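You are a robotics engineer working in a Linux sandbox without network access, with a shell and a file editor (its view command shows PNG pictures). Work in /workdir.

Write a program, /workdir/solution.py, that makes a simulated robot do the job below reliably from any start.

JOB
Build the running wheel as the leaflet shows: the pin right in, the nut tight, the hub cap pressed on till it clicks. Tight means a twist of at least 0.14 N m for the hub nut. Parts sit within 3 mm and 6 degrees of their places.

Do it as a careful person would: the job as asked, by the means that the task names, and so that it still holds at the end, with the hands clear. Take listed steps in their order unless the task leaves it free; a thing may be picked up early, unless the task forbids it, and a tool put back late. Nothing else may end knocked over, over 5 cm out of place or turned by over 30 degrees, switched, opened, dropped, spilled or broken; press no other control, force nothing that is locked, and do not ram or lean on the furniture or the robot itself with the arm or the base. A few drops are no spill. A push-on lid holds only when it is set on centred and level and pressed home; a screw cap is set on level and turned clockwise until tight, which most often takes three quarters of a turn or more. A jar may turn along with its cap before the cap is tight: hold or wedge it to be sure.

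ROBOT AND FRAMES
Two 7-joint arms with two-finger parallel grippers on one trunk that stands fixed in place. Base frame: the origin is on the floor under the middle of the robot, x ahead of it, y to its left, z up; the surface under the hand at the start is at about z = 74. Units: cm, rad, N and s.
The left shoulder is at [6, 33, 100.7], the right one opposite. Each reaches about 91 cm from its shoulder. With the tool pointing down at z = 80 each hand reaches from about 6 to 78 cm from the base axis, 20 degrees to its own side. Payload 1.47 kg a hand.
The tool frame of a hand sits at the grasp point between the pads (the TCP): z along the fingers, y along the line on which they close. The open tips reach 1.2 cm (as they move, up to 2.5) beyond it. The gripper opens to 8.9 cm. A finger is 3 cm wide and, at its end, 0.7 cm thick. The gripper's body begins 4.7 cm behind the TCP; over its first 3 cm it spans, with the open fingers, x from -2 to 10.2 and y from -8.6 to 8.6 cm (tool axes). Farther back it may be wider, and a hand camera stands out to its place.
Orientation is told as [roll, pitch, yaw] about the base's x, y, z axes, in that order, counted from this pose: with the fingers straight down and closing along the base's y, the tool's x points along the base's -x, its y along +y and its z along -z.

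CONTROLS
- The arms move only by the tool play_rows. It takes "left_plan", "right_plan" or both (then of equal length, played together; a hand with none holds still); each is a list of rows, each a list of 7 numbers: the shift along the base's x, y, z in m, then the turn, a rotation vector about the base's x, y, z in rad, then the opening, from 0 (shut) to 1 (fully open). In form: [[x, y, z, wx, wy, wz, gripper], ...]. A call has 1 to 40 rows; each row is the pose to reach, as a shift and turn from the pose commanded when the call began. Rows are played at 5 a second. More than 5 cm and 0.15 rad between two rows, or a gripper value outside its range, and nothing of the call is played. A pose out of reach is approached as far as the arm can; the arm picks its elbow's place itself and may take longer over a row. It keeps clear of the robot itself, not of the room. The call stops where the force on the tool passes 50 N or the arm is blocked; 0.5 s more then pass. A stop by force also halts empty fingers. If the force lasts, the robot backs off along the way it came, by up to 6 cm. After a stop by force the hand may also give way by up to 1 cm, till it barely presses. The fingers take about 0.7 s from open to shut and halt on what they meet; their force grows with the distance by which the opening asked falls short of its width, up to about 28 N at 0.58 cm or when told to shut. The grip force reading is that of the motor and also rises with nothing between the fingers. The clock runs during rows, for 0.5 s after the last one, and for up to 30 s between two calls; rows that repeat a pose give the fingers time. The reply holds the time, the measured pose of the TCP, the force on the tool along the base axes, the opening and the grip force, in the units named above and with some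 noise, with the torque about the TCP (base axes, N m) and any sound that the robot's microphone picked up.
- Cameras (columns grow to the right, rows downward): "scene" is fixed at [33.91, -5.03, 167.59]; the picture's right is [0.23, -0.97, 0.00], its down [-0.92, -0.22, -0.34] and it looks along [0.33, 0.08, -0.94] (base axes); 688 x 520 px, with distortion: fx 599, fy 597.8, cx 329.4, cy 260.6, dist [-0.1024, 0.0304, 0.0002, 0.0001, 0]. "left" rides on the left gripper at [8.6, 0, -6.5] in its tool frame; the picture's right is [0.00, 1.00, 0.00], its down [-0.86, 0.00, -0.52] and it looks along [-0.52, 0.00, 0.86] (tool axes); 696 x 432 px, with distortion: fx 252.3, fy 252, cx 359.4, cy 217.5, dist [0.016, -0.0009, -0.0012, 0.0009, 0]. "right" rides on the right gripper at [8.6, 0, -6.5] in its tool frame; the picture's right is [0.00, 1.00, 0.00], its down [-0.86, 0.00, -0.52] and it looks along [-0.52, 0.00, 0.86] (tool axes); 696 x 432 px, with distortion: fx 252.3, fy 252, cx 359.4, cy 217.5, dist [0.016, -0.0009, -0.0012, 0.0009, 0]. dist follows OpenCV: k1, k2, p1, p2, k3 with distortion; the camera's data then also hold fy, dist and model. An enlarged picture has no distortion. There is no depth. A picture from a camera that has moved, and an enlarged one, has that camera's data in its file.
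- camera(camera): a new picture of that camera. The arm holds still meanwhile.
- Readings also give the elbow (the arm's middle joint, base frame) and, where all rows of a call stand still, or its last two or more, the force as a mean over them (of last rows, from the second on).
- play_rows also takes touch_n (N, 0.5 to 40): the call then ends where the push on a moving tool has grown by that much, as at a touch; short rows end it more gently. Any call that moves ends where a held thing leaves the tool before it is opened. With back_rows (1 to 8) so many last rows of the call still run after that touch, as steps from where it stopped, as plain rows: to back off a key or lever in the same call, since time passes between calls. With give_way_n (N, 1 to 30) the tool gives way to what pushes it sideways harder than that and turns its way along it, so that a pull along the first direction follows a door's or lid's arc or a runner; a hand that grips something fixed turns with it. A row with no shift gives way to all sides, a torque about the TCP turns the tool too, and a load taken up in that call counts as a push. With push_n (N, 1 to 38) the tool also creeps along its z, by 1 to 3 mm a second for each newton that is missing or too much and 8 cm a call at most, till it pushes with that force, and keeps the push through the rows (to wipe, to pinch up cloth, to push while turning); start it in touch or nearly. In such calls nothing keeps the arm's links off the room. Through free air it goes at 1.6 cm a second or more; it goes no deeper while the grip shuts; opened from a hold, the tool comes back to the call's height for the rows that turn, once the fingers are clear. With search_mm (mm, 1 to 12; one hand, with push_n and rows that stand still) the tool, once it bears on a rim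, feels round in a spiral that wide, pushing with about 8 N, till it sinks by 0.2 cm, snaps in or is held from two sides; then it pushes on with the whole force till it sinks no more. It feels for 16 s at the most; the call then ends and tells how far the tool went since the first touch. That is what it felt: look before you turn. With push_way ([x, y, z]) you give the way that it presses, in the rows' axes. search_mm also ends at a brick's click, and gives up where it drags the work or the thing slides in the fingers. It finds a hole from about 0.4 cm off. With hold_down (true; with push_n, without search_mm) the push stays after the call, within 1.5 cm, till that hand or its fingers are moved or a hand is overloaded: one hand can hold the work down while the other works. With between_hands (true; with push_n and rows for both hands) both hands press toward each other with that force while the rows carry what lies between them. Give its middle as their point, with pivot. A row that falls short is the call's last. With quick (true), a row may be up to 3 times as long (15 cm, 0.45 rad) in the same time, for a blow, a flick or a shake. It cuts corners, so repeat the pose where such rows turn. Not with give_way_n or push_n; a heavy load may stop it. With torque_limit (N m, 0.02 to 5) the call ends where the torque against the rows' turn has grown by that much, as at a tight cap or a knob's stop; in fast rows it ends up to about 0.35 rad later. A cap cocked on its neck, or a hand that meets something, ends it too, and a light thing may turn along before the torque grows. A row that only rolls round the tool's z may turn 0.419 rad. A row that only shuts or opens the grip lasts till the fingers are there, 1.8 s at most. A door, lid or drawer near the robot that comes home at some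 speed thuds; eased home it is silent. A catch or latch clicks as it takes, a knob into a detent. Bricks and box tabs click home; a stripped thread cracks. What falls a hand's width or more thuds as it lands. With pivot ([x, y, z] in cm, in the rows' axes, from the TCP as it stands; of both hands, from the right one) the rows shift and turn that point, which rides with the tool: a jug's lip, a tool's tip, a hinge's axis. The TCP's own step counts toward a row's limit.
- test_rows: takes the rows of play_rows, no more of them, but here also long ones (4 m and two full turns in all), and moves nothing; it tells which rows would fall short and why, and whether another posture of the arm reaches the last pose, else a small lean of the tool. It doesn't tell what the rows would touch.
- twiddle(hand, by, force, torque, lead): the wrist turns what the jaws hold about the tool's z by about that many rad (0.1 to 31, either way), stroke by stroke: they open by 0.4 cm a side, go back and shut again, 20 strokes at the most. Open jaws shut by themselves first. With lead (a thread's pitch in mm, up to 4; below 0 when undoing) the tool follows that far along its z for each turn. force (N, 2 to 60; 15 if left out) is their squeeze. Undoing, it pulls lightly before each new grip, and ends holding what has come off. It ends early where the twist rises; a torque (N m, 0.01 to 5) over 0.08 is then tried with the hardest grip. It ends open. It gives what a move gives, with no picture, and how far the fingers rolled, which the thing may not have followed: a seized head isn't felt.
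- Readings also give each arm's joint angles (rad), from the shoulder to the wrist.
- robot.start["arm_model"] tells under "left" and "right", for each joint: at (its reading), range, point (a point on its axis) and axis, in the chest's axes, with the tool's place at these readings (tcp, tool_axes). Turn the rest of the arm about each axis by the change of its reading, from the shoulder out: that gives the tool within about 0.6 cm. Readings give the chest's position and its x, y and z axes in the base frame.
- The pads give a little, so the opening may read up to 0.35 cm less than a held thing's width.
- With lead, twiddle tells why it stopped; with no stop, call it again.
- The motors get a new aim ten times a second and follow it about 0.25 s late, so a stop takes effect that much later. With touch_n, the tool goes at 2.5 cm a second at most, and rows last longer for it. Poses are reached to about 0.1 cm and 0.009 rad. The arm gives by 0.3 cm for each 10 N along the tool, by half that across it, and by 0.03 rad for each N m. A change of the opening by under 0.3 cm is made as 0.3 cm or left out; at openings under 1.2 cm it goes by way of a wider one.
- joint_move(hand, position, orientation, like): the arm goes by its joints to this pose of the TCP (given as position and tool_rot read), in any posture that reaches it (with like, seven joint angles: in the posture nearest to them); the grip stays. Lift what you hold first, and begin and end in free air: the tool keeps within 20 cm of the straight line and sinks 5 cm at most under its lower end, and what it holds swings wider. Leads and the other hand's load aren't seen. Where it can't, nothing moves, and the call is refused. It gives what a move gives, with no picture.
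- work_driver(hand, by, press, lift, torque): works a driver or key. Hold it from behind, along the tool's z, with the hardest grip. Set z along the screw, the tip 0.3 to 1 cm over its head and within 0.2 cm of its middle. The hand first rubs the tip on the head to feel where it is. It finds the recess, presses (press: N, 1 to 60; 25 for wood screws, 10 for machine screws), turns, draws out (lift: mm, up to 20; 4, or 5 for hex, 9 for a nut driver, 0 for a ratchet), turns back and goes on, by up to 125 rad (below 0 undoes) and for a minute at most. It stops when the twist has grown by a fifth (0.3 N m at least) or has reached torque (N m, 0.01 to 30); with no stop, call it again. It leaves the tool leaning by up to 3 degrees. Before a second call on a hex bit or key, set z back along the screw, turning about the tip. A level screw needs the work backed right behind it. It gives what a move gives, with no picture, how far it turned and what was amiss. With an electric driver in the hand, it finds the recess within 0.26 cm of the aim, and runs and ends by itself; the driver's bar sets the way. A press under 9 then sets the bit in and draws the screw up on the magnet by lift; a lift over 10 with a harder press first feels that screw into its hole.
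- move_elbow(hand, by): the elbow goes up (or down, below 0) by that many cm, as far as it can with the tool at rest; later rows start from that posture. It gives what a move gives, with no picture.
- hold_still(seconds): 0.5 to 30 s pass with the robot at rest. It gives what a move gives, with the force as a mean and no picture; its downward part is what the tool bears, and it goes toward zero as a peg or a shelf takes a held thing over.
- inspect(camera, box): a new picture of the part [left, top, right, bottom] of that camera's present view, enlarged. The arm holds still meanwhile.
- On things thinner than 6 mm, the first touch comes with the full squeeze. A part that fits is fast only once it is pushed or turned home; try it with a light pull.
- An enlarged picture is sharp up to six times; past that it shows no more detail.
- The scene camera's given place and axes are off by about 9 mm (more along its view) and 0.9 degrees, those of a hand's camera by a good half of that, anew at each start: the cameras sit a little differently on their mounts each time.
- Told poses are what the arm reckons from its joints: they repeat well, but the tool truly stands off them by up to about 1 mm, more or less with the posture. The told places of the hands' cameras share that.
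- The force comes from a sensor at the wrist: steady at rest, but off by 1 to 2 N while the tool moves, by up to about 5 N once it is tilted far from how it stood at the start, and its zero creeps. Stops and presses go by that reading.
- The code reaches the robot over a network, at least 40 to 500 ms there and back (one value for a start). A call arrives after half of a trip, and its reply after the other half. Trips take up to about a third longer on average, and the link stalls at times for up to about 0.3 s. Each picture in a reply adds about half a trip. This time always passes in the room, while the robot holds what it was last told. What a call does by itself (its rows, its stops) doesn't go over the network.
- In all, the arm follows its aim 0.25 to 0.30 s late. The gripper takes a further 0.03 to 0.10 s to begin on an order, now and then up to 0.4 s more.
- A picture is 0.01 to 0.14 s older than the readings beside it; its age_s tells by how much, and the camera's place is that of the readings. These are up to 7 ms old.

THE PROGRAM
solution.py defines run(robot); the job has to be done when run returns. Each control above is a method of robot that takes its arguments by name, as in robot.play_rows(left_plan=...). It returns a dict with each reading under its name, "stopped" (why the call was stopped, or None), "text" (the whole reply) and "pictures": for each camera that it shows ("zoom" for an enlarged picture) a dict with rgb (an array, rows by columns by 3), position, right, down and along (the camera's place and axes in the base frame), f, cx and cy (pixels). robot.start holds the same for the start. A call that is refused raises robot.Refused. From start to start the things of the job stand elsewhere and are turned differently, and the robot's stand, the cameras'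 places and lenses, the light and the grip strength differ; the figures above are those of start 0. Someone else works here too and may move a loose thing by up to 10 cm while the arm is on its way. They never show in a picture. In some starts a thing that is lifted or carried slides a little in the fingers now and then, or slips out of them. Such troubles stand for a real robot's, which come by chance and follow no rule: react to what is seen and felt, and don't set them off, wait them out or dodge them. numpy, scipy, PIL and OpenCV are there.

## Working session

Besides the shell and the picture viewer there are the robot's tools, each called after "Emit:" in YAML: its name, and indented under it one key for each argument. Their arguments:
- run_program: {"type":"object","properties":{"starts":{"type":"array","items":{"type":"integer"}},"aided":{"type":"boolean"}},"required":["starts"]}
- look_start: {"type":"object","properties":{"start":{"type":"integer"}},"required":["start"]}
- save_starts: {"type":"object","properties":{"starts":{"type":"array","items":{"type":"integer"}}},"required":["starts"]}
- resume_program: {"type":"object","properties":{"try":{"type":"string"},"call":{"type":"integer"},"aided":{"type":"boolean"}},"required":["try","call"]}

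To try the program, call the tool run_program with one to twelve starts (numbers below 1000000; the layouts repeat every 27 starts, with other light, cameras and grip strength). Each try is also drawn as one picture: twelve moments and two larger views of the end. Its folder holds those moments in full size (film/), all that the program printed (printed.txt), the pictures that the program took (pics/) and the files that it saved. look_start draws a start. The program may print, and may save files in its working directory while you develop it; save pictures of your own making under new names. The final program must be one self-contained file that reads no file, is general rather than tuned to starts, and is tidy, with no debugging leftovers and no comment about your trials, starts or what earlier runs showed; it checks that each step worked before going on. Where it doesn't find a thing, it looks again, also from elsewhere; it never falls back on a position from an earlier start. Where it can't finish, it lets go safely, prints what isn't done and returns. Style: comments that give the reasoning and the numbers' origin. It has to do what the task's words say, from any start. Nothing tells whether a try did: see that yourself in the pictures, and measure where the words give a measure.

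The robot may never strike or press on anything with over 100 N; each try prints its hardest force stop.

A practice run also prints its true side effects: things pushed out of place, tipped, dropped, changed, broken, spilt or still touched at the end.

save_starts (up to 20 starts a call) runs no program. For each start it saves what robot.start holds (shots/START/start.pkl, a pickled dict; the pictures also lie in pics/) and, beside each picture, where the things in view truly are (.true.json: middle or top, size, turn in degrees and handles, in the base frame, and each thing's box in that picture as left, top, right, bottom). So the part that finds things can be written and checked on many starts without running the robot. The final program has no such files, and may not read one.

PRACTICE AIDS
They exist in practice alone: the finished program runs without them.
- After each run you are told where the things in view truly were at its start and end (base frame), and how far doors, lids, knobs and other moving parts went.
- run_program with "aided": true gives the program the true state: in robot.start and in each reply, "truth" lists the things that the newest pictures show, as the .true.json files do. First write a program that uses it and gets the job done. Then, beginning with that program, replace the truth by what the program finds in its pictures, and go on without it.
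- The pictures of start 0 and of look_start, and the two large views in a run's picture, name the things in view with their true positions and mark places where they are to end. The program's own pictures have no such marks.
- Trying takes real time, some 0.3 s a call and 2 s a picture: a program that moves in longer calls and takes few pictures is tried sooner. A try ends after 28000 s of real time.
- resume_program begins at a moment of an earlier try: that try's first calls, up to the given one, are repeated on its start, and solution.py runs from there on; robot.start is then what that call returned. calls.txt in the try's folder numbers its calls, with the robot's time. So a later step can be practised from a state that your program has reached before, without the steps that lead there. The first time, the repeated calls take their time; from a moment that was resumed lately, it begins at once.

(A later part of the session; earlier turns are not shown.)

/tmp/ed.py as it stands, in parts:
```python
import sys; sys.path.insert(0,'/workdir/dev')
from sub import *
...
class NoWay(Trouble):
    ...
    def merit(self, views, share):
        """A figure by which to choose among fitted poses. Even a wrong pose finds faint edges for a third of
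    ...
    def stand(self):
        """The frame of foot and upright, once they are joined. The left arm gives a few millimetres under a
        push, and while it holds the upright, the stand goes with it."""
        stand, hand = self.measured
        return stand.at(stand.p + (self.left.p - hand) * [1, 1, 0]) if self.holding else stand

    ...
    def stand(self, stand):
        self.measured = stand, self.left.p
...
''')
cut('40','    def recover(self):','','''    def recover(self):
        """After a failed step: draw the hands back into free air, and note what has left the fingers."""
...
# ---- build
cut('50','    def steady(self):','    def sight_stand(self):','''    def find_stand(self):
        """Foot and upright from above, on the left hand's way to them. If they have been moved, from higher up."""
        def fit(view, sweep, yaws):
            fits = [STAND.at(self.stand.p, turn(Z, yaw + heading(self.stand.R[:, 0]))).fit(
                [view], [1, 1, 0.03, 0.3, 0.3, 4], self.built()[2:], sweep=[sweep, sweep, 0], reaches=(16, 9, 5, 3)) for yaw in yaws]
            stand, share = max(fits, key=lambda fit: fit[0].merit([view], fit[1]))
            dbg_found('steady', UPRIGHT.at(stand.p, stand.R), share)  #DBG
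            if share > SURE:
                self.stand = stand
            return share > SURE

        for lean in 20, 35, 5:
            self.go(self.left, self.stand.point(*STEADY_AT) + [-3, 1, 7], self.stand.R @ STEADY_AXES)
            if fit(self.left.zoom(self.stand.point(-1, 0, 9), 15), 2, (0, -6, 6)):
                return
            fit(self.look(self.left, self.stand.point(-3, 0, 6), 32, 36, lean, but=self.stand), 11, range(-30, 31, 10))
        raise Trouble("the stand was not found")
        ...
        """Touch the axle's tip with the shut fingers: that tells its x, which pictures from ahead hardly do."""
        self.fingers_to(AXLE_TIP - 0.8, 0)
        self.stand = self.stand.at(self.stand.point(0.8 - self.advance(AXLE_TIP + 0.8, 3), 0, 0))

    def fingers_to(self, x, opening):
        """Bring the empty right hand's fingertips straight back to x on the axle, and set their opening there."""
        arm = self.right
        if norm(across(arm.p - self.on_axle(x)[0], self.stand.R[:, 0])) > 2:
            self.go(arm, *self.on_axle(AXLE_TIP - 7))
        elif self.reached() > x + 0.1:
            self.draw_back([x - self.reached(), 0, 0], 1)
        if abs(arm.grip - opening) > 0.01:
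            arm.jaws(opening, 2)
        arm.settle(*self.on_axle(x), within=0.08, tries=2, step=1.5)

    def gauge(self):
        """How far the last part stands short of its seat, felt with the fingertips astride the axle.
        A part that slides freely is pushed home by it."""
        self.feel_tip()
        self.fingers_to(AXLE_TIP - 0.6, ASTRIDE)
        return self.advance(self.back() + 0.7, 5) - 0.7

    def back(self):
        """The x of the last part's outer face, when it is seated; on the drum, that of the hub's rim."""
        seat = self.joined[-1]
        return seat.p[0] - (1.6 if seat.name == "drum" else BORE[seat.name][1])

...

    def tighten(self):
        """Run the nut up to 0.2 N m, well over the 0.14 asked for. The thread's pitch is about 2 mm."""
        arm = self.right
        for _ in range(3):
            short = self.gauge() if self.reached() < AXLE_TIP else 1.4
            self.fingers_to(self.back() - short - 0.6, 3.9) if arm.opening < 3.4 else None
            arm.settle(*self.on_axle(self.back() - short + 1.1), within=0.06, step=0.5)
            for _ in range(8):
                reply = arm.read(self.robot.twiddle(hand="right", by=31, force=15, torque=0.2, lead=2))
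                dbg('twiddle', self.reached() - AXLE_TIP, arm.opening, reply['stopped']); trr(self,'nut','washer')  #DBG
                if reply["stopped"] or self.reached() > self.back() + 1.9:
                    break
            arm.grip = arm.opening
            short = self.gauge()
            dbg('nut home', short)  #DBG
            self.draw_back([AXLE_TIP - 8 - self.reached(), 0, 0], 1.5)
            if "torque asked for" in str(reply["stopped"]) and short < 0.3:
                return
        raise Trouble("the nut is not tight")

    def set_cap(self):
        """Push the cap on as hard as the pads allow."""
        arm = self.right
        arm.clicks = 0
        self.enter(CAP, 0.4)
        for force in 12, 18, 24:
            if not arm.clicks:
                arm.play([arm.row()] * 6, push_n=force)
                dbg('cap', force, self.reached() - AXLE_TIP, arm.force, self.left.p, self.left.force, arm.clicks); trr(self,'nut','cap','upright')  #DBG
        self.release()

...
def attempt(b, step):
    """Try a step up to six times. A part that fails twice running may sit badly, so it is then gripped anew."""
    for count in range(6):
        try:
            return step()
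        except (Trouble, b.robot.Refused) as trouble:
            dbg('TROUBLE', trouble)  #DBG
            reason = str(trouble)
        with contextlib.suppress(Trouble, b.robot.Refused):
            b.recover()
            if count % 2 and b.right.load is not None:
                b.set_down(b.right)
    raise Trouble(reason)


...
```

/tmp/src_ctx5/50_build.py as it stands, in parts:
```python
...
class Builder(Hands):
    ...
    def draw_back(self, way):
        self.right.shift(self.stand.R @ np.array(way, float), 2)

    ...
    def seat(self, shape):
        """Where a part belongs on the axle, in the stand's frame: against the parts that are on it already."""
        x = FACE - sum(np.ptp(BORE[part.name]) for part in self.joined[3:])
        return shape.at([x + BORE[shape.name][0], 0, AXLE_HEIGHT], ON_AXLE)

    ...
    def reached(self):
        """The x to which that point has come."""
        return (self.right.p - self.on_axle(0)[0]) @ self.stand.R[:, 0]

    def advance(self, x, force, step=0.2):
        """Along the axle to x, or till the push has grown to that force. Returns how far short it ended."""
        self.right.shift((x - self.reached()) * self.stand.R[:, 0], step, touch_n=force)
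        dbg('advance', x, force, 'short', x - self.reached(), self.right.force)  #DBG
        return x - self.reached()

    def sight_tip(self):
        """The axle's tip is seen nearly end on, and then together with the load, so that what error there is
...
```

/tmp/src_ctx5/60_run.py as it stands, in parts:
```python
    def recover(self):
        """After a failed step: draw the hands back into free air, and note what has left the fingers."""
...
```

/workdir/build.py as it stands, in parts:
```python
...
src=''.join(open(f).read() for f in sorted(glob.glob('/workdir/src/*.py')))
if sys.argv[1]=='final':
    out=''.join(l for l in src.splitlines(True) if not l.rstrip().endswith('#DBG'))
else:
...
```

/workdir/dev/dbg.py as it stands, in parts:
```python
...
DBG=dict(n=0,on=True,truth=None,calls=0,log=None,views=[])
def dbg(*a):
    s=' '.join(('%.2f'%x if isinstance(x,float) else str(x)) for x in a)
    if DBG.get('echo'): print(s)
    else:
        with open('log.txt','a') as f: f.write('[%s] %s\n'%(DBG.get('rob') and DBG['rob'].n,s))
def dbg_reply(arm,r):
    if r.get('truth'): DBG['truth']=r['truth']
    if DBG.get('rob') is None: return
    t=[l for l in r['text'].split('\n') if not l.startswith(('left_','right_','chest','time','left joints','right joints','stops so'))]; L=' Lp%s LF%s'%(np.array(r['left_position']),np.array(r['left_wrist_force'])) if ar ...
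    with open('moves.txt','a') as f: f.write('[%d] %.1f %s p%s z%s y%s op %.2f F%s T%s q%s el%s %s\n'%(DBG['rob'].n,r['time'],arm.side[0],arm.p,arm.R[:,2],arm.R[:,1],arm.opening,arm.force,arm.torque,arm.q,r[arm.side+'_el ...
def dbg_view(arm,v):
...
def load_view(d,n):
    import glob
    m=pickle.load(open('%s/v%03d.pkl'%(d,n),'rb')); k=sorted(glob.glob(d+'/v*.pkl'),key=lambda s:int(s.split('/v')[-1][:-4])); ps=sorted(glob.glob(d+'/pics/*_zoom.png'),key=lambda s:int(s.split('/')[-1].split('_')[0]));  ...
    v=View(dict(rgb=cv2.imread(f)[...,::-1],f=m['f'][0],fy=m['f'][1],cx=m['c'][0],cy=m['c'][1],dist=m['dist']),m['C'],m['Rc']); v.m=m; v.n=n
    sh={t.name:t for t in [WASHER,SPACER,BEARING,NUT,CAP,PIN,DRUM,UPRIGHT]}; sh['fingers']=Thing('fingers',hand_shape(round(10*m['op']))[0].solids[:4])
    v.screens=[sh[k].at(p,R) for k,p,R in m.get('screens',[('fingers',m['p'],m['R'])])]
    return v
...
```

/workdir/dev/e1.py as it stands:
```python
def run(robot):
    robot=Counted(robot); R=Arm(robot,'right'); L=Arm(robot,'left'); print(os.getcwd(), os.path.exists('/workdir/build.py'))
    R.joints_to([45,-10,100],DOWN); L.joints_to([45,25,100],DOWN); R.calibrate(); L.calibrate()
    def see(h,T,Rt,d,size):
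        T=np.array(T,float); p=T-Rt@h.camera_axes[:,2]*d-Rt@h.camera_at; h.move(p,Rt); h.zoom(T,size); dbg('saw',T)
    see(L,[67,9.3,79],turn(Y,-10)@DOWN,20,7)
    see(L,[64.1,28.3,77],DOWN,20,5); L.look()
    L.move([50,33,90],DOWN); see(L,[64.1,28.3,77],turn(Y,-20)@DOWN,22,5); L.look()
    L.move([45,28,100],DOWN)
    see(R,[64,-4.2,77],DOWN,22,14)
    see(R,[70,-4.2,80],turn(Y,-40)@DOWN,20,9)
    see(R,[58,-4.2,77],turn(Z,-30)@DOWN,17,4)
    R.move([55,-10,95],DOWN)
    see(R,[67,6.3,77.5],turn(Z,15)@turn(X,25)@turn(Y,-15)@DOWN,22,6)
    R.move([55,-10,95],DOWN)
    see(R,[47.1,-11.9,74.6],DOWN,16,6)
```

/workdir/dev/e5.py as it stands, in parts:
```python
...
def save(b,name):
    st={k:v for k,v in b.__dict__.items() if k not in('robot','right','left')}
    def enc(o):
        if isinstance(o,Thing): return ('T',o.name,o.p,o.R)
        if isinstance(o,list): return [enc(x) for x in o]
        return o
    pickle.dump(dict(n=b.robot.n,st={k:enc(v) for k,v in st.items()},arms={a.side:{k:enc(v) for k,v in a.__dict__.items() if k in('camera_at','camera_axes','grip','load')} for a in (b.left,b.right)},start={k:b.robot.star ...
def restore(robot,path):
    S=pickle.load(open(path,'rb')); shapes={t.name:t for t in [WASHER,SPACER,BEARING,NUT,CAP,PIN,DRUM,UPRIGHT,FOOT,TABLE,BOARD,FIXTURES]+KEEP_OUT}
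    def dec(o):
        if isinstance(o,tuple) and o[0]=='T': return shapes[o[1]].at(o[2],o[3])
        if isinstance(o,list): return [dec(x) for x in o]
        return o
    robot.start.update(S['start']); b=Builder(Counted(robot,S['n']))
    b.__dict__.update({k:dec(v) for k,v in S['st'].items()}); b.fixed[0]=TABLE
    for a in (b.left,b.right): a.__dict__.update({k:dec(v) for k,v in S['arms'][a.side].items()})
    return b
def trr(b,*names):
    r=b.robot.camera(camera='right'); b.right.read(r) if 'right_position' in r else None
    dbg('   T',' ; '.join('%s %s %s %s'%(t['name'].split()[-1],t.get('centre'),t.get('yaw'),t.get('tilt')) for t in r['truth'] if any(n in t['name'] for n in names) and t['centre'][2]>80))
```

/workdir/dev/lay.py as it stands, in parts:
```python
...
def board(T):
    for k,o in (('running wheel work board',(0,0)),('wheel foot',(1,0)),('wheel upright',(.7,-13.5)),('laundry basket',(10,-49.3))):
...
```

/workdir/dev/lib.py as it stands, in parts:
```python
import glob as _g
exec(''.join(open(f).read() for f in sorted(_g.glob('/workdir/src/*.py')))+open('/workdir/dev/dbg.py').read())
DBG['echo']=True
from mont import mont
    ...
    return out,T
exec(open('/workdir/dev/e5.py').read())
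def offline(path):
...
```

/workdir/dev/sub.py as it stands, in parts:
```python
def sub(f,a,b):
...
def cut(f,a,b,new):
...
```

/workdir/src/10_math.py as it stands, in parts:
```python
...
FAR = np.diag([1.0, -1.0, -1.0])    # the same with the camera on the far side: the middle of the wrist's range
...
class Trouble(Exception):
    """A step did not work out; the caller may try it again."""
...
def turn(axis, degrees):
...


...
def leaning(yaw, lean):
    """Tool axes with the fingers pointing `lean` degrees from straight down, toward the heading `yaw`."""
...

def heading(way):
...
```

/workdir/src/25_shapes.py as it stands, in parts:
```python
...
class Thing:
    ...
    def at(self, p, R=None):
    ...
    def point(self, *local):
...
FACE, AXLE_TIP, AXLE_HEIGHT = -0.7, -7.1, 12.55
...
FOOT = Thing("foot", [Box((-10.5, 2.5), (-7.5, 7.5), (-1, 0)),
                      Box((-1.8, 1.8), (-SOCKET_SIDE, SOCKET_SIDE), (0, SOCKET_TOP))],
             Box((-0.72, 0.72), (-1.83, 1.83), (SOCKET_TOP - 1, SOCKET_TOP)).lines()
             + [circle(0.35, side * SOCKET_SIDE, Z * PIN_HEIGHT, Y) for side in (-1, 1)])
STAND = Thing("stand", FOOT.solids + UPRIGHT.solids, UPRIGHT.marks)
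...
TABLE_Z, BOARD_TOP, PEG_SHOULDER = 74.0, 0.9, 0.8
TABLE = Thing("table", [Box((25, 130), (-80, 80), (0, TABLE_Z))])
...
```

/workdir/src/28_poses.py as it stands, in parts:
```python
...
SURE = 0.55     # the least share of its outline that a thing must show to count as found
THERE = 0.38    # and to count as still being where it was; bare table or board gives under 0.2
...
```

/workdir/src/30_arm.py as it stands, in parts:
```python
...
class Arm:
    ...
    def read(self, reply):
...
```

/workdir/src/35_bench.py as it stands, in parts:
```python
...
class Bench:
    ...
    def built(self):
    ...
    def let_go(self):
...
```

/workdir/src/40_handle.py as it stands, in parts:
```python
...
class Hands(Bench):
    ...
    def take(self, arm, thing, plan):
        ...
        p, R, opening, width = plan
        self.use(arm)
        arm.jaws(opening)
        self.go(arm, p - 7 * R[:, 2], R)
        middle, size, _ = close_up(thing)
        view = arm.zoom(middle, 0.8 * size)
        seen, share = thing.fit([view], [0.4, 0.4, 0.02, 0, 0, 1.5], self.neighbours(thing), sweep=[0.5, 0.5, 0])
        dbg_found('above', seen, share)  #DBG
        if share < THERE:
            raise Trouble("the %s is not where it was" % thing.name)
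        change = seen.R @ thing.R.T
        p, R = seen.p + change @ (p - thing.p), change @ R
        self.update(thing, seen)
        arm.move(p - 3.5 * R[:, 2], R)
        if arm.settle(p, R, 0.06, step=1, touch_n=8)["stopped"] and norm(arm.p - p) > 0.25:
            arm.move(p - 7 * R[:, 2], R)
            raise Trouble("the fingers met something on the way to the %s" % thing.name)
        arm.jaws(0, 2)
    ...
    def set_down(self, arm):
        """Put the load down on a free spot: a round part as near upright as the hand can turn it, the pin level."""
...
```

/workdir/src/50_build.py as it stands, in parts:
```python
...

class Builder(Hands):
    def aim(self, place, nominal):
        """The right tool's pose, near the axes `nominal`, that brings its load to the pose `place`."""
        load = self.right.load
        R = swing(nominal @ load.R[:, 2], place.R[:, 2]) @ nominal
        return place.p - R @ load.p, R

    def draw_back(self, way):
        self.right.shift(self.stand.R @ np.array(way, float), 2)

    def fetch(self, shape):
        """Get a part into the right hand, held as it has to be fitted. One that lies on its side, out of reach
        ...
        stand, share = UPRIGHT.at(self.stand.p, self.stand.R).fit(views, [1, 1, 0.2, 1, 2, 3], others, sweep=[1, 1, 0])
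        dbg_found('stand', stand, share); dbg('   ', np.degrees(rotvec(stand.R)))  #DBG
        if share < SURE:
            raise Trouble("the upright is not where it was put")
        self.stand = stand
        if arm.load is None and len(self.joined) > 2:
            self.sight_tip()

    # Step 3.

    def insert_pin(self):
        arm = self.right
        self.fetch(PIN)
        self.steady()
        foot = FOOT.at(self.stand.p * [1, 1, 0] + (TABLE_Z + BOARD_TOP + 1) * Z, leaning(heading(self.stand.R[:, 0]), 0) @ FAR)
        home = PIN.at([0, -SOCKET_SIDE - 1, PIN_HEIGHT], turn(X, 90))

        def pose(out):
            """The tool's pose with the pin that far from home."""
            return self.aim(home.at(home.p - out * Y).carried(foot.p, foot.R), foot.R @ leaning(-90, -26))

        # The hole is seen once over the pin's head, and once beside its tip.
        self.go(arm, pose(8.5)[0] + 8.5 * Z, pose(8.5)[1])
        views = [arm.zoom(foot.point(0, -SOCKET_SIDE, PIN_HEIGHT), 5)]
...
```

```bash
cd /workdir; cp /tmp/src_ctx5/* src/; python3 - <<'E'
s=open('/tmp/ed.py').read()
s=s.replace("cut('40','    def recover(self):','','''    def recover(self):","open('/workdir/src/40_handle.py','a').write('''\n    def recover(self):")
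open('/tmp/ed.py','w').write(s)
E
python3 /tmp/ed.py && cat > /tmp/ed2.py <<'E'
import sys; sys.path.insert(0,'/workdir/dev')
from sub import *
cut('50','    def tighten(self):','    def set_cap(self):','''    def tighten(self):
        """Run the nut up to 0.2 N m, well over the 0.14 asked for. It takes the thread, of about 2 mm pitch,
        1.5 cm from its seat."""
        arm = self.right
        short = 1.5 if self.reached() > AXLE_TIP - 1 else self.gauge()
        self.fingers_to(self.back() - short + 1.1, 3.8)
        for _ in range(8):
            reply = arm.read(self.robot.twiddle(hand="right", by=31, force=15, torque=0.2, lead=2))
            dbg('twiddle', self.reached() - AXLE_TIP, arm.opening, reply['stopped']); trr(self,'nut','washer')  #DBG
            if reply["stopped"] or self.reached() > self.back() + 1.9:
                break
        arm.grip = arm.opening
        short = self.gauge()
        dbg('nut home', short)  #DBG
        self.draw_back([AXLE_TIP - 8 - self.reached(), 0, 0], 1.5)
        if "torque asked for" not in str(reply["stopped"]) or short > 0.3:
            raise Trouble("the nut is not tight")

''')
cut('50','        self.fingers_to(AXLE_TIP - 0.8, 0)','    def fingers_to(','''        self.fingers_to(AXLE_TIP - 1, 0)
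        error = 1.3 - self.advance(AXLE_TIP + 1.3, 3)
        self.stand = self.stand.at(self.stand.point(error, 0, 0))

''')
cut('50','        if share < THERE:\n            self.let_go()','    # Step 3.','''        if share > SURE:
            self.stand = stand
        if arm.load is None:
            self.feel_tip()
            self.fingers_to(AXLE_TIP - 7, 4.5)
            self.sight_tip()
            self.draw_back([-7, 0, 0])

''')
sub('50',', 32, 36, lean, but=self.stand)',', 32, 36, lean)')
sub('50','''            fits = [STAND.at(self.stand.p, turn(Z, yaw + heading(self.stand.R[:, 0]))).fit(
                [view], [1, 1, 0.03, 0.3, 0.3, 4], self.built()[2:], sweep=[sweep, sweep, 0], reaches=(16, 9, 5, 3)) for yaw in yaws]
''','''            foot = self.level_foot()
            fits = [STAND.at(foot.p, turn(Z, yaw) @ foot.R).fit([view], [1, 1, 0.03, 0.3, 0.3, 4], self.built()[2:],
                                                               sweep=[sweep, sweep, 0], reaches=(16, 9, 5, 3)) for yaw in yaws]
''')
sub('50','''    def find_stand(self):''','''    def level_foot(self):
        """The upright has a degree of play in its socket; the foot's 1 cm plate lies flat on the board."""
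        return FOOT.at(self.stand.p * [1, 1, 0] + (TABLE_Z + BOARD_TOP + 1) * Z, turn(Z, heading(self.stand.R[:, 0])))

    def find_stand(self):''')
sub('50','''        foot = FOOT.at(self.stand.p * [1, 1, 0] + (TABLE_Z + BOARD_TOP + 1) * Z, leaning(heading(self.stand.R[:, 0]), 0) @ FAR)
''','''        foot = self.level_foot()
''')
sub('50','''class Builder(Hands):
''','''class Builder(Hands):
    foot = None     # as it was seen together with the pin

''')
sub('60','''                b.set_down(b.right)
    raise''','''                b.set_down(b.right)
                b.let_go()
    raise''')
sub('60','''A part that fails twice running may sit badly, so it is then gripped anew."""''','''If it fails twice running, part and stand are found and gripped anew."""''')
s=open('/workdir/dev/e5.py').read()
s=s.replace("if isinstance(o,list): return [enc(x) for x in o]","if isinstance(o,(list,tuple)): return [enc(x) for x in o]").replace("FOOT,TABLE","FOOT,STAND,TABLE").replace("'grip','load')","'grip','load','clicks')")
open('/workdir/dev/e5.py','w').write(s)
s=open('/workdir/dev/dbg.py').read().replace("arm.force,arm.torque,","arm.force,np.array(r[arm.side+'_torque']),")
open('/workdir/dev/dbg.py','w').write(s)
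s=open('/workdir/build.py').read().replace("out=''.join(l for l in src.splitlines(True) if not l.rstrip().endswith('#DBG'))","out=''.join(l[2:].replace('  #DBG2','') if l.rstrip().endswith('#DBG2') else l for l in src.splitlines(True) if not l.rstrip().endswith('#DBG'))")
open('/workdir/build.py','w').write(s)
E
python3 /tmp/ed2.py; cat > dev/t8.py <<'E'
import sys,re,glob,pickle
sys.path.insert(0,'/workdir/dev')
from lib import *
# stand from above, on recorded views
for d,n,tx,ty in (('42',407,68.52,9.0),('42',425,68.53,8.98),('42',90,68.01,9.3),('41',130,67.9,9.33),('41',449,68.06,9.35),('53',336,72.68,9.21),('7',358,70.62,5.25),('32',321,68.65,9.12)):
    v=load_view('runs/034_start'+d,n); o=[]
    for off in ((0,0),(1.5,-1),(-1.6,.8)):
        fits=[STAND.at([tx+off[0],ty+off[1],75.9],turn(Z,yaw)).fit([v],[1,1,.03,.3,.3,4],[],sweep=[2,2,0],reaches=(16,9,5,3)) for yaw in (0,-6,6)]
        s,sh=max(fits,key=lambda f:f[0].merit([v],f[1])); o.append('%s %.1f sh %.2f'%(s.p[:2]-[tx,ty],heading(s.R[:,0]),sh))
    print(d,n,o)
E
time python3 dev/t8.py
```

```text
42 407 ['[-0.05  0.04] -0.1 sh 0.65', '[-0.05  0.04] -0.1 sh 0.65', '[-0.05  0.04] -0.1 sh 0.65']
42 425 ['[-0.07  0.09] -0.2 sh 0.73', '[-0.07  0.08] -0.1 sh 0.73', '[-0.07  0.08] -0.1 sh 0.73']
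42 90 ['[-0.24 -0.02] -0.0 sh 0.56', '[-0.24 -0.03] 0.0 sh 0.56', '[-0.24 -0.02] 0.0 sh 0.56']
41 130 ['[-0.37 -0.1 ] 0.5 sh 0.65', '[-0.37 -0.1 ] 0.5 sh 0.65', '[-0.36 -0.08] 0.0 sh 0.65']
41 449 ['[-0.34 -0.09] 1.0 sh 0.60', '[-0.33 -0.09] 1.1 sh 0.61', '[-0.33 -0.09] 1.1 sh 0.61']
53 336 ['[-0.1  0. ] 0.8 sh 0.69', '[-0.1 -0. ] 0.8 sh 0.67', '[-0.1  0. ] 0.8 sh 0.69']
7 358 ['[-0.12 -0.13] 1.6 sh 0.59', '[-0.12 -0.14] 1.6 sh 0.60', '[-0.12 -0.14] 1.6 sh 0.59']
32 321 ['[-0.04  0.03] 0.6 sh 0.63', '[-0.06  0.02] 0.4 sh 0.60', '[-0.05  0.03] 0.6 sh 0.63']
real	0m18.716s
user	0m18.209s
sys	0m0.161s
```

```bash
cd /workdir && ls src dev && wc -l src/* && cat build.py && cat dev/e5.py && cat src/10_math.py src/30_arm.py
```

```text
dev:
base.py
dbg.py
e1.py
e2.py
e3.py
e4.py
e5.py
e6.py
e7.py
ex.py
kin.py
lay.py
lib.py
mont.py
sub.py
t.py
t2.py
t3.py
t4.py
t5.py
t6.py
t7.py
t8.py
vis.py

src:
10_math.py
20_vision.py
25_shapes.py
27_colour.py
28_poses.py
30_arm.py
35_bench.py
40_handle.py
50_build.py
60_run.py
   80 src/10_math.py
  161 src/20_vision.py
  185 src/25_shapes.py
   57 src/27_colour.py
   65 src/28_poses.py
  194 src/30_arm.py
  269 src/35_bench.py
  242 src/40_handle.py
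  452 src/50_build.py
   56 src/60_run.py
 1761 total
import sys,glob,re
src=''.join(open(f).read() for f in sorted(glob.glob('/workdir/src/*.py')))
if sys.argv[1]=='final':
    out=''.join(l[2:].replace('  #DBG2','') if l.rstrip().endswith('#DBG2') else l for l in src.splitlines(True) if not l.rstrip().endswith('#DBG'))
else:
    out=src+open('/workdir/dev/dbg.py').read()+''.join(open(a).read() if a.endswith('.py') else a+'\n' for a in sys.argv[1:])
open('/workdir/solution.py','w').write(out)
def tr(b,*names):
    r=b.robot.camera(camera='scene')
    for t in r['truth']:
        if any(n in t['name'] for n in names): dbg('   T',t['name'],t.get('centre'),t.get('yaw'),t.get('tilt'))
def save(b,name):
    st={k:v for k,v in b.__dict__.items() if k not in('robot','right','left')}
    def enc(o):
        if isinstance(o,Thing): return ('T',o.name,o.p,o.R)
        if isinstance(o,(list,tuple)): return [enc(x) for x in o]
        return o
    pickle.dump(dict(n=b.robot.n,st={k:enc(v) for k,v in st.items()},arms={a.side:{k:enc(v) for k,v in a.__dict__.items() if k in('camera_at','camera_axes','grip','load','clicks')} for a in (b.left,b.right)},start={k:b.robot.start[k] for k in('arm_model','pictures','chest axes','chest position')}),open(name+'.pkl','wb')); dbg('SAVED',name)
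def restore(robot,path):
    S=pickle.load(open(path,'rb')); shapes={t.name:t for t in [WASHER,SPACER,BEARING,NUT,CAP,PIN,DRUM,UPRIGHT,FOOT,STAND,TABLE,BOARD,FIXTURES]+KEEP_OUT}
    def dec(o):
        if isinstance(o,tuple) and o[0]=='T': return shapes[o[1]].at(o[2],o[3])
        if isinstance(o,list): return [dec(x) for x in o]
        return o
    robot.start.update(S['start']); b=Builder(Counted(robot,S['n']))
    b.__dict__.update({k:dec(v) for k,v in S['st'].items()}); b.fixed[0]=TABLE
    for a in (b.left,b.right): a.__dict__.update({k:dec(v) for k,v in S['arms'][a.side].items()})
    return b
def trr(b,*names):
    r=b.robot.camera(camera='right'); b.right.read(r) if 'right_position' in r else None
    dbg('   T',' ; '.join('%s %s %s %s'%(t['name'].split()[-1],t.get('centre'),t.get('yaw'),t.get('tilt')) for t in r['truth'] if any(n in t['name'] for n in names) and t['centre'][2]>80))
import collections
import contextlib
import functools
import itertools
import re

import cv2
import numpy as np
from scipy.spatial.transform import Rotation

X, Y, Z = np.eye(3)
DOWN = np.diag([-1.0, 1.0, -1.0])   # tool axes with the fingers down and the camera toward the robot
FAR = np.diag([1.0, -1.0, -1.0])    # the same with the camera on the far side: the middle of the wrist's range
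LEVEL = np.array([[0, 0, 1.0], [0, -1, 0], [1, 0, 0]])     # fingers pointing ahead, camera on top


class Trouble(Exception):
    """A step did not work out; the caller may try it again."""


class NoWay(Trouble):
    """A move could not be planned; the caller may choose another goal."""


def norm(v):
    return float(np.linalg.norm(v))


def unit(v):
    v = np.asarray(v, float)
    return v / np.maximum(np.linalg.norm(v, axis=-1, keepdims=True), 1e-12)


def rotation(vector):
    return cv2.Rodrigues(np.asarray(vector, float))[0]


def turn(axis, degrees):
    return rotation(unit(axis) * np.radians(degrees))


def rotvec(R):
    return Rotation.from_matrix(R).as_rotvec()


def angle(a, b):
    """Degrees between two directions."""
    return float(np.degrees(np.arccos(np.clip(unit(a) @ unit(b), -1, 1))))


def swing(a, b):
    """The smallest rotation that takes direction a to direction b."""
    return turn(np.cross(a, b) + 1e-9 * np.cross(a, [0.3, 0.5, 0.1]), angle(a, b))


def across(v, axis):
    """The part of v at right angles to axis."""
    return v - unit(axis) * (v @ unit(axis))


def frame(y, z):
    """Axes with this z, and their y as near to the given one as that allows."""
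    z = unit(z)
    y = unit(across(np.asarray(y, float), z))
    return np.stack([np.cross(y, z), y, z], 1)


def crossing(rays):
    """The point nearest to some lines, each given by a point and a direction."""
    aside = [np.eye(3) - np.outer(way, way) for _, way in rays]
    return np.linalg.solve(sum(aside), sum(A @ point for A, (point, _) in zip(aside, rays)))


def leaning(yaw, lean):
    """Tool axes with the fingers pointing `lean` degrees from straight down, toward the heading `yaw`."""
    return turn(Z, yaw) @ turn(Y, -lean) @ FAR


def heading(way):
    return float(np.degrees(np.arctan2(way[1], way[0])))


# ---------------------------------------------------------------- one arm and its camera

OPEN = 8.88          # cm, the full opening
CAMERA_AT = np.array([8.6, 0.0, -6.5])                       # as built, in the tool frame
CAMERA_AXES = np.stack([Y, unit([-0.856, 0, -0.517]), unit([-0.517, 0, 0.856])], 1)


def finger_outline(side):
    """Edges of one fully open finger against the room, in the tool frame (measured in hand pictures).
    They run clockwise in the picture, so that their normals point from the black finger to the room."""
    edges = [([1.6, 5.07, -0.37], [1.6, 5.07, 0.63], 15), ([1.4, 4.92, 1.18], [1.4, 4.67, 1.18], 6),
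             ([0.9, 4.42, 1.13], [-0.9, 4.42, 1.13], 20), ([-1.47, 4.42, 0.43], [-1.47, 4.42, -2.2], 30)]
    return np.concatenate([segment(*(np.array([a, b]) * [1, side, 1])[::-side], n) for a, b, n in edges])


class Arm:
    def __init__(self, robot, side):
        self.robot, self.side = robot, side
        self.mirror = 1 if side == "right" else -1
        model, chest = robot.start["arm_model"][side], np.array(robot.start["chest axes"]).T
        origin = np.array(robot.start["chest position"])
        self.zero, self.limits = np.array(model["at"]), np.array(model["range"])
        self.points = np.array(model["point"]) @ chest.T + origin
        self.axes = unit(np.array(model["axis"]) @ chest.T)
        self.tool = (chest @ model["tcp"] + origin,
                     Rotation.from_matrix(chest @ np.array(model["tool_axes"]).T).as_matrix())
        self.lens = robot.start["pictures"][side]
        self.lens = View(self.lens, np.zeros(3), np.eye(3))
        self.camera_at, self.camera_axes = CAMERA_AT, CAMERA_AXES
        self.both = [self]      # every reply tells of both arms
        self.clicks = 0         # how many the microphone has picked up during this arm's moves
        self.read(robot.start)
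        self.grip = self.opening
        self.load = None        # what the fingers hold, in the tool frame

    def read(self, reply):
        for arm in self.both:
            side = arm.side
            arm.p = np.array(reply[side + "_position"], float)
            arm.R = Rotation.from_euler("xyz", reply[side + "_tool_rot"]).as_matrix() @ DOWN
            arm.q = np.array(reply[side + "_joint angles"], float)
            arm.opening = reply[side + "_opening"]
            arm.force = np.array(reply.get(side + "_mean force", reply[side + "_wrist_force"]), float)
        self.clicks += len(re.findall("heard:.*click", reply.get("text", "")))
        self.at_rest = False
        dbg_reply(self, reply)  #DBG
        return reply

    def hand(self):
        return hand_shape(round(10 * self.opening))[0].at(self.p, self.R)

    def fingers(self):
        return Thing("fingers", self.hand().solids[:4], p=self.p, R=self.R)

    def held(self):
        return self.load.carried(self.p, self.R)

    def skin(self, opening=None):
        """Points on the hand and on what it holds, in the tool frame."""
        points = hand_shape(round(10 * (self.opening if opening is None else opening)))[1]
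        return points if self.load is None else np.concatenate([points, self.load.skin(0.8)])

    # Kinematics, from the arm model.

    def forward(self, q):
        R, t, points, axes = np.eye(3), np.zeros(3), [], []
        for point, axis, change in zip(self.points, self.axes, q - self.zero):
            points.append(R @ point + t)
            axes.append(R @ axis)
            step = rotation(axis * change)
            R, t = R @ step, t + R @ (point - step @ point)
        return R @ self.tool[0] + t, R @ self.tool[1], np.array(points), np.array(axes)

    def solve(self, p, R, q):
        """Joint angles for a pose, found from the guess q, with the elbow kept up; None if out of reach."""
        q = np.array(q, float)
        for k in range(60):
            here, turned, points, axes = self.forward(q)
            error = np.r_[(p - here) / 30, rotvec(R @ turned.T)]
            J = np.vstack([np.cross(axes, here - points).T / 30, axes.T])
            inverse = J.T @ np.linalg.inv(J @ J.T + 1e-4 * np.eye(6))
            elbow = -0.7 * q[2] * np.eye(7)[2] * (k < 45)
            step = inverse @ error + elbow - inverse @ (J @ elbow)
            q = np.clip(q + step * min(1, 0.4 / (np.abs(step).max() + 1e-9)),
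                        self.limits[:, 0] + 0.08, self.limits[:, 1] - 0.08)
            if np.abs(step).max() < 2e-3 and norm(error) < 1e-3:
                break
        # An elbow straighter than 0.6 rad leaves no reach in hand for small corrections.
        return q if norm(error) < 2e-3 and q[3] > 0.6 else None

    def posture(self, p, R):
        """An elbow-up posture for a pose, with the wrist joint above the line of the tool."""
        flange = p - 24.7 * R[:, 2] - self.points[0]
        bearing = self.mirror * np.arctan2(flange[1], flange[0])
        best = None
        wrists = ((0, 1.1), (-1.2, 0.8), (1.2, 0.8), (-2.2, 1.2), (2.2, 1.2))
        for fifth, sixth in wrists if R[2, 2] > -0.9 else wrists[:1]:
            q = np.array([bearing, 0.5, 0, 1.7, fifth, sixth, 0])
            _, turned, _, axes = self.forward(q)
            q[6] = rotvec(R @ (swing(turned[:, 2], R[:, 2]) @ turned).T) @ R[:, 2] * (axes[6] @ turned[:, 2])
            q = self.solve(p, R, q)
            if q is not None:
                cost = abs(q[2]) + 0.2 * abs(q[4]) + 2 * max(0, -q[5] - 0.3) + max(0, abs(q[6]) - 2.7)
                if best is None or cost < best[0]:
                    best = cost, q
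        return None if best is None or best[0] > 1.2 else best[1]

    # Moves.

    def play(self, rows, **options):
        return self.read(self.robot.play_rows(**{self.side + "_plan": rows}, **options))

    def row(self, shift=np.zeros(3), spin=np.zeros(3)):
        return [*map(float, shift / 100), *map(float, spin), float(np.clip(self.grip / OPEN, 0, 1))]

    def move(self, p, R=None, step=3.5, rest=0, **options):
        """Straight to a pose, `step` cm a row, then `rest` rows of standing still."""
        while True:
            shift, spin = np.array(p) - self.p, rotvec((self.R if R is None else R) @ self.R.T)
            n = int(max(1, np.ceil(norm(shift) / step), np.ceil(norm(spin) / 0.13)))
            rows = [self.row(shift * k / n, spin * k / n) for k in range(1, n + 1)] + [self.row(shift, spin)] * rest
            reply = self.play(rows[:40], **options)
            if reply["stopped"] or n <= 40:
                return reply

    def settle(self, p, R=None, within=0.04, tries=3, **options):
        """Move, then correct the millimetre of play in the joints by the readings."""
        for _ in range(tries):
            reply = self.move(p, R, **options)
            if reply["stopped"] or norm(self.p - p) < within:
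                break
        return reply

    def jaws(self, opening, rows=1):
        self.grip = opening
        return self.play([self.row()] * rows)

    def shift(self, way, step=3.5, rest=0, **options):
        """Move by this much from the pose last asked for, so that no play is taken up sideways."""
        n = int(np.ceil(norm(way) / step))
        return self.play([self.row(way * min(k + 1, n) / n) for k in range(n + rest)], **options)

    def joints_to(self, p, R, q):
        orientation = Rotation.from_matrix(R @ DOWN).as_euler("xyz")
        return self.read(self.robot.joint_move(hand=self.side, position=list(map(float, p)),
                                               orientation=list(map(float, orientation)), like=list(map(float, q))))

    def feel(self, seconds=0.5):
        self.read(self.robot.hold_still(seconds=seconds))
        self.at_rest = True
        return self.force

    # Pictures. Their pose comes from the tool's readings and the calibrated mount.

    def eye(self, p=None, R=None):
        p, R = (self.p, self.R) if p is None else (p, R)
        return p + R @ self.camera_at, R @ self.camera_axes

    def enlarge(self, box):
        if not self.at_rest:
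            self.feel()     # the arm creeps a few tenths of a millimetre just after a move
        picture = self.robot.inspect(camera=self.side, box=[int(b) for b in box])["pictures"]["zoom"]
        view = View(picture, *self.eye())
        view.screens = [self.fingers()] + ([] if self.load is None else [self.held()])
        dbg_view(self, view)  #DBG
        return view

    def zoom(self, point, size):
        """An enlarged picture, `size` cm high at that point; six times is the most that stays sharp."""
        self.lens.C, self.lens.R = self.eye()
        whole = np.array(self.lens.rgb.shape[1::-1])
        half = whole / 2 * np.clip(size * self.lens.scale(point) / whole[1], 1 / 6, 0.95)
        middle = np.clip(self.lens.pixel(point), half, whole - half)
        return self.enlarge(np.r_[middle - half, middle + half])

    def calibrate(self):
        """The camera sits up to about a centimetre off its nominal mount. The open fingers are the one
        thing in view whose place in the tool frame is known, so the mount is fitted to their edges."""
        views = [self.enlarge(box) for box in ([130, 240, 310, 432], [410, 240, 590, 432])]
        for view in views:
            view.C, view.R = np.zeros(3), np.eye(3)

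        def edges(view, p, R):
            return p + (finger_outline(1 if view is views[1] else -1) - CAMERA_AT) @ CAMERA_AXES @ R.T

        (p, R), share = locate(views, edges, (np.zeros(3), np.eye(3)), [0.8] * 3 + [0.4] * 3, sweep=[2, 2, 2],
                               reaches=(14, 8, 5, 3), image=lambda view: view.tones.max(2))
        if share > 0.85:
            self.camera_axes = CAMERA_AXES @ R.T
            self.camera_at = CAMERA_AT - self.camera_axes @ p
        dbg(self.side, 'cal', self.camera_at - CAMERA_AT, np.degrees(rotvec(self.camera_axes @ CAMERA_AXES.T)), share)  #DBG
        return share > 0.85
```

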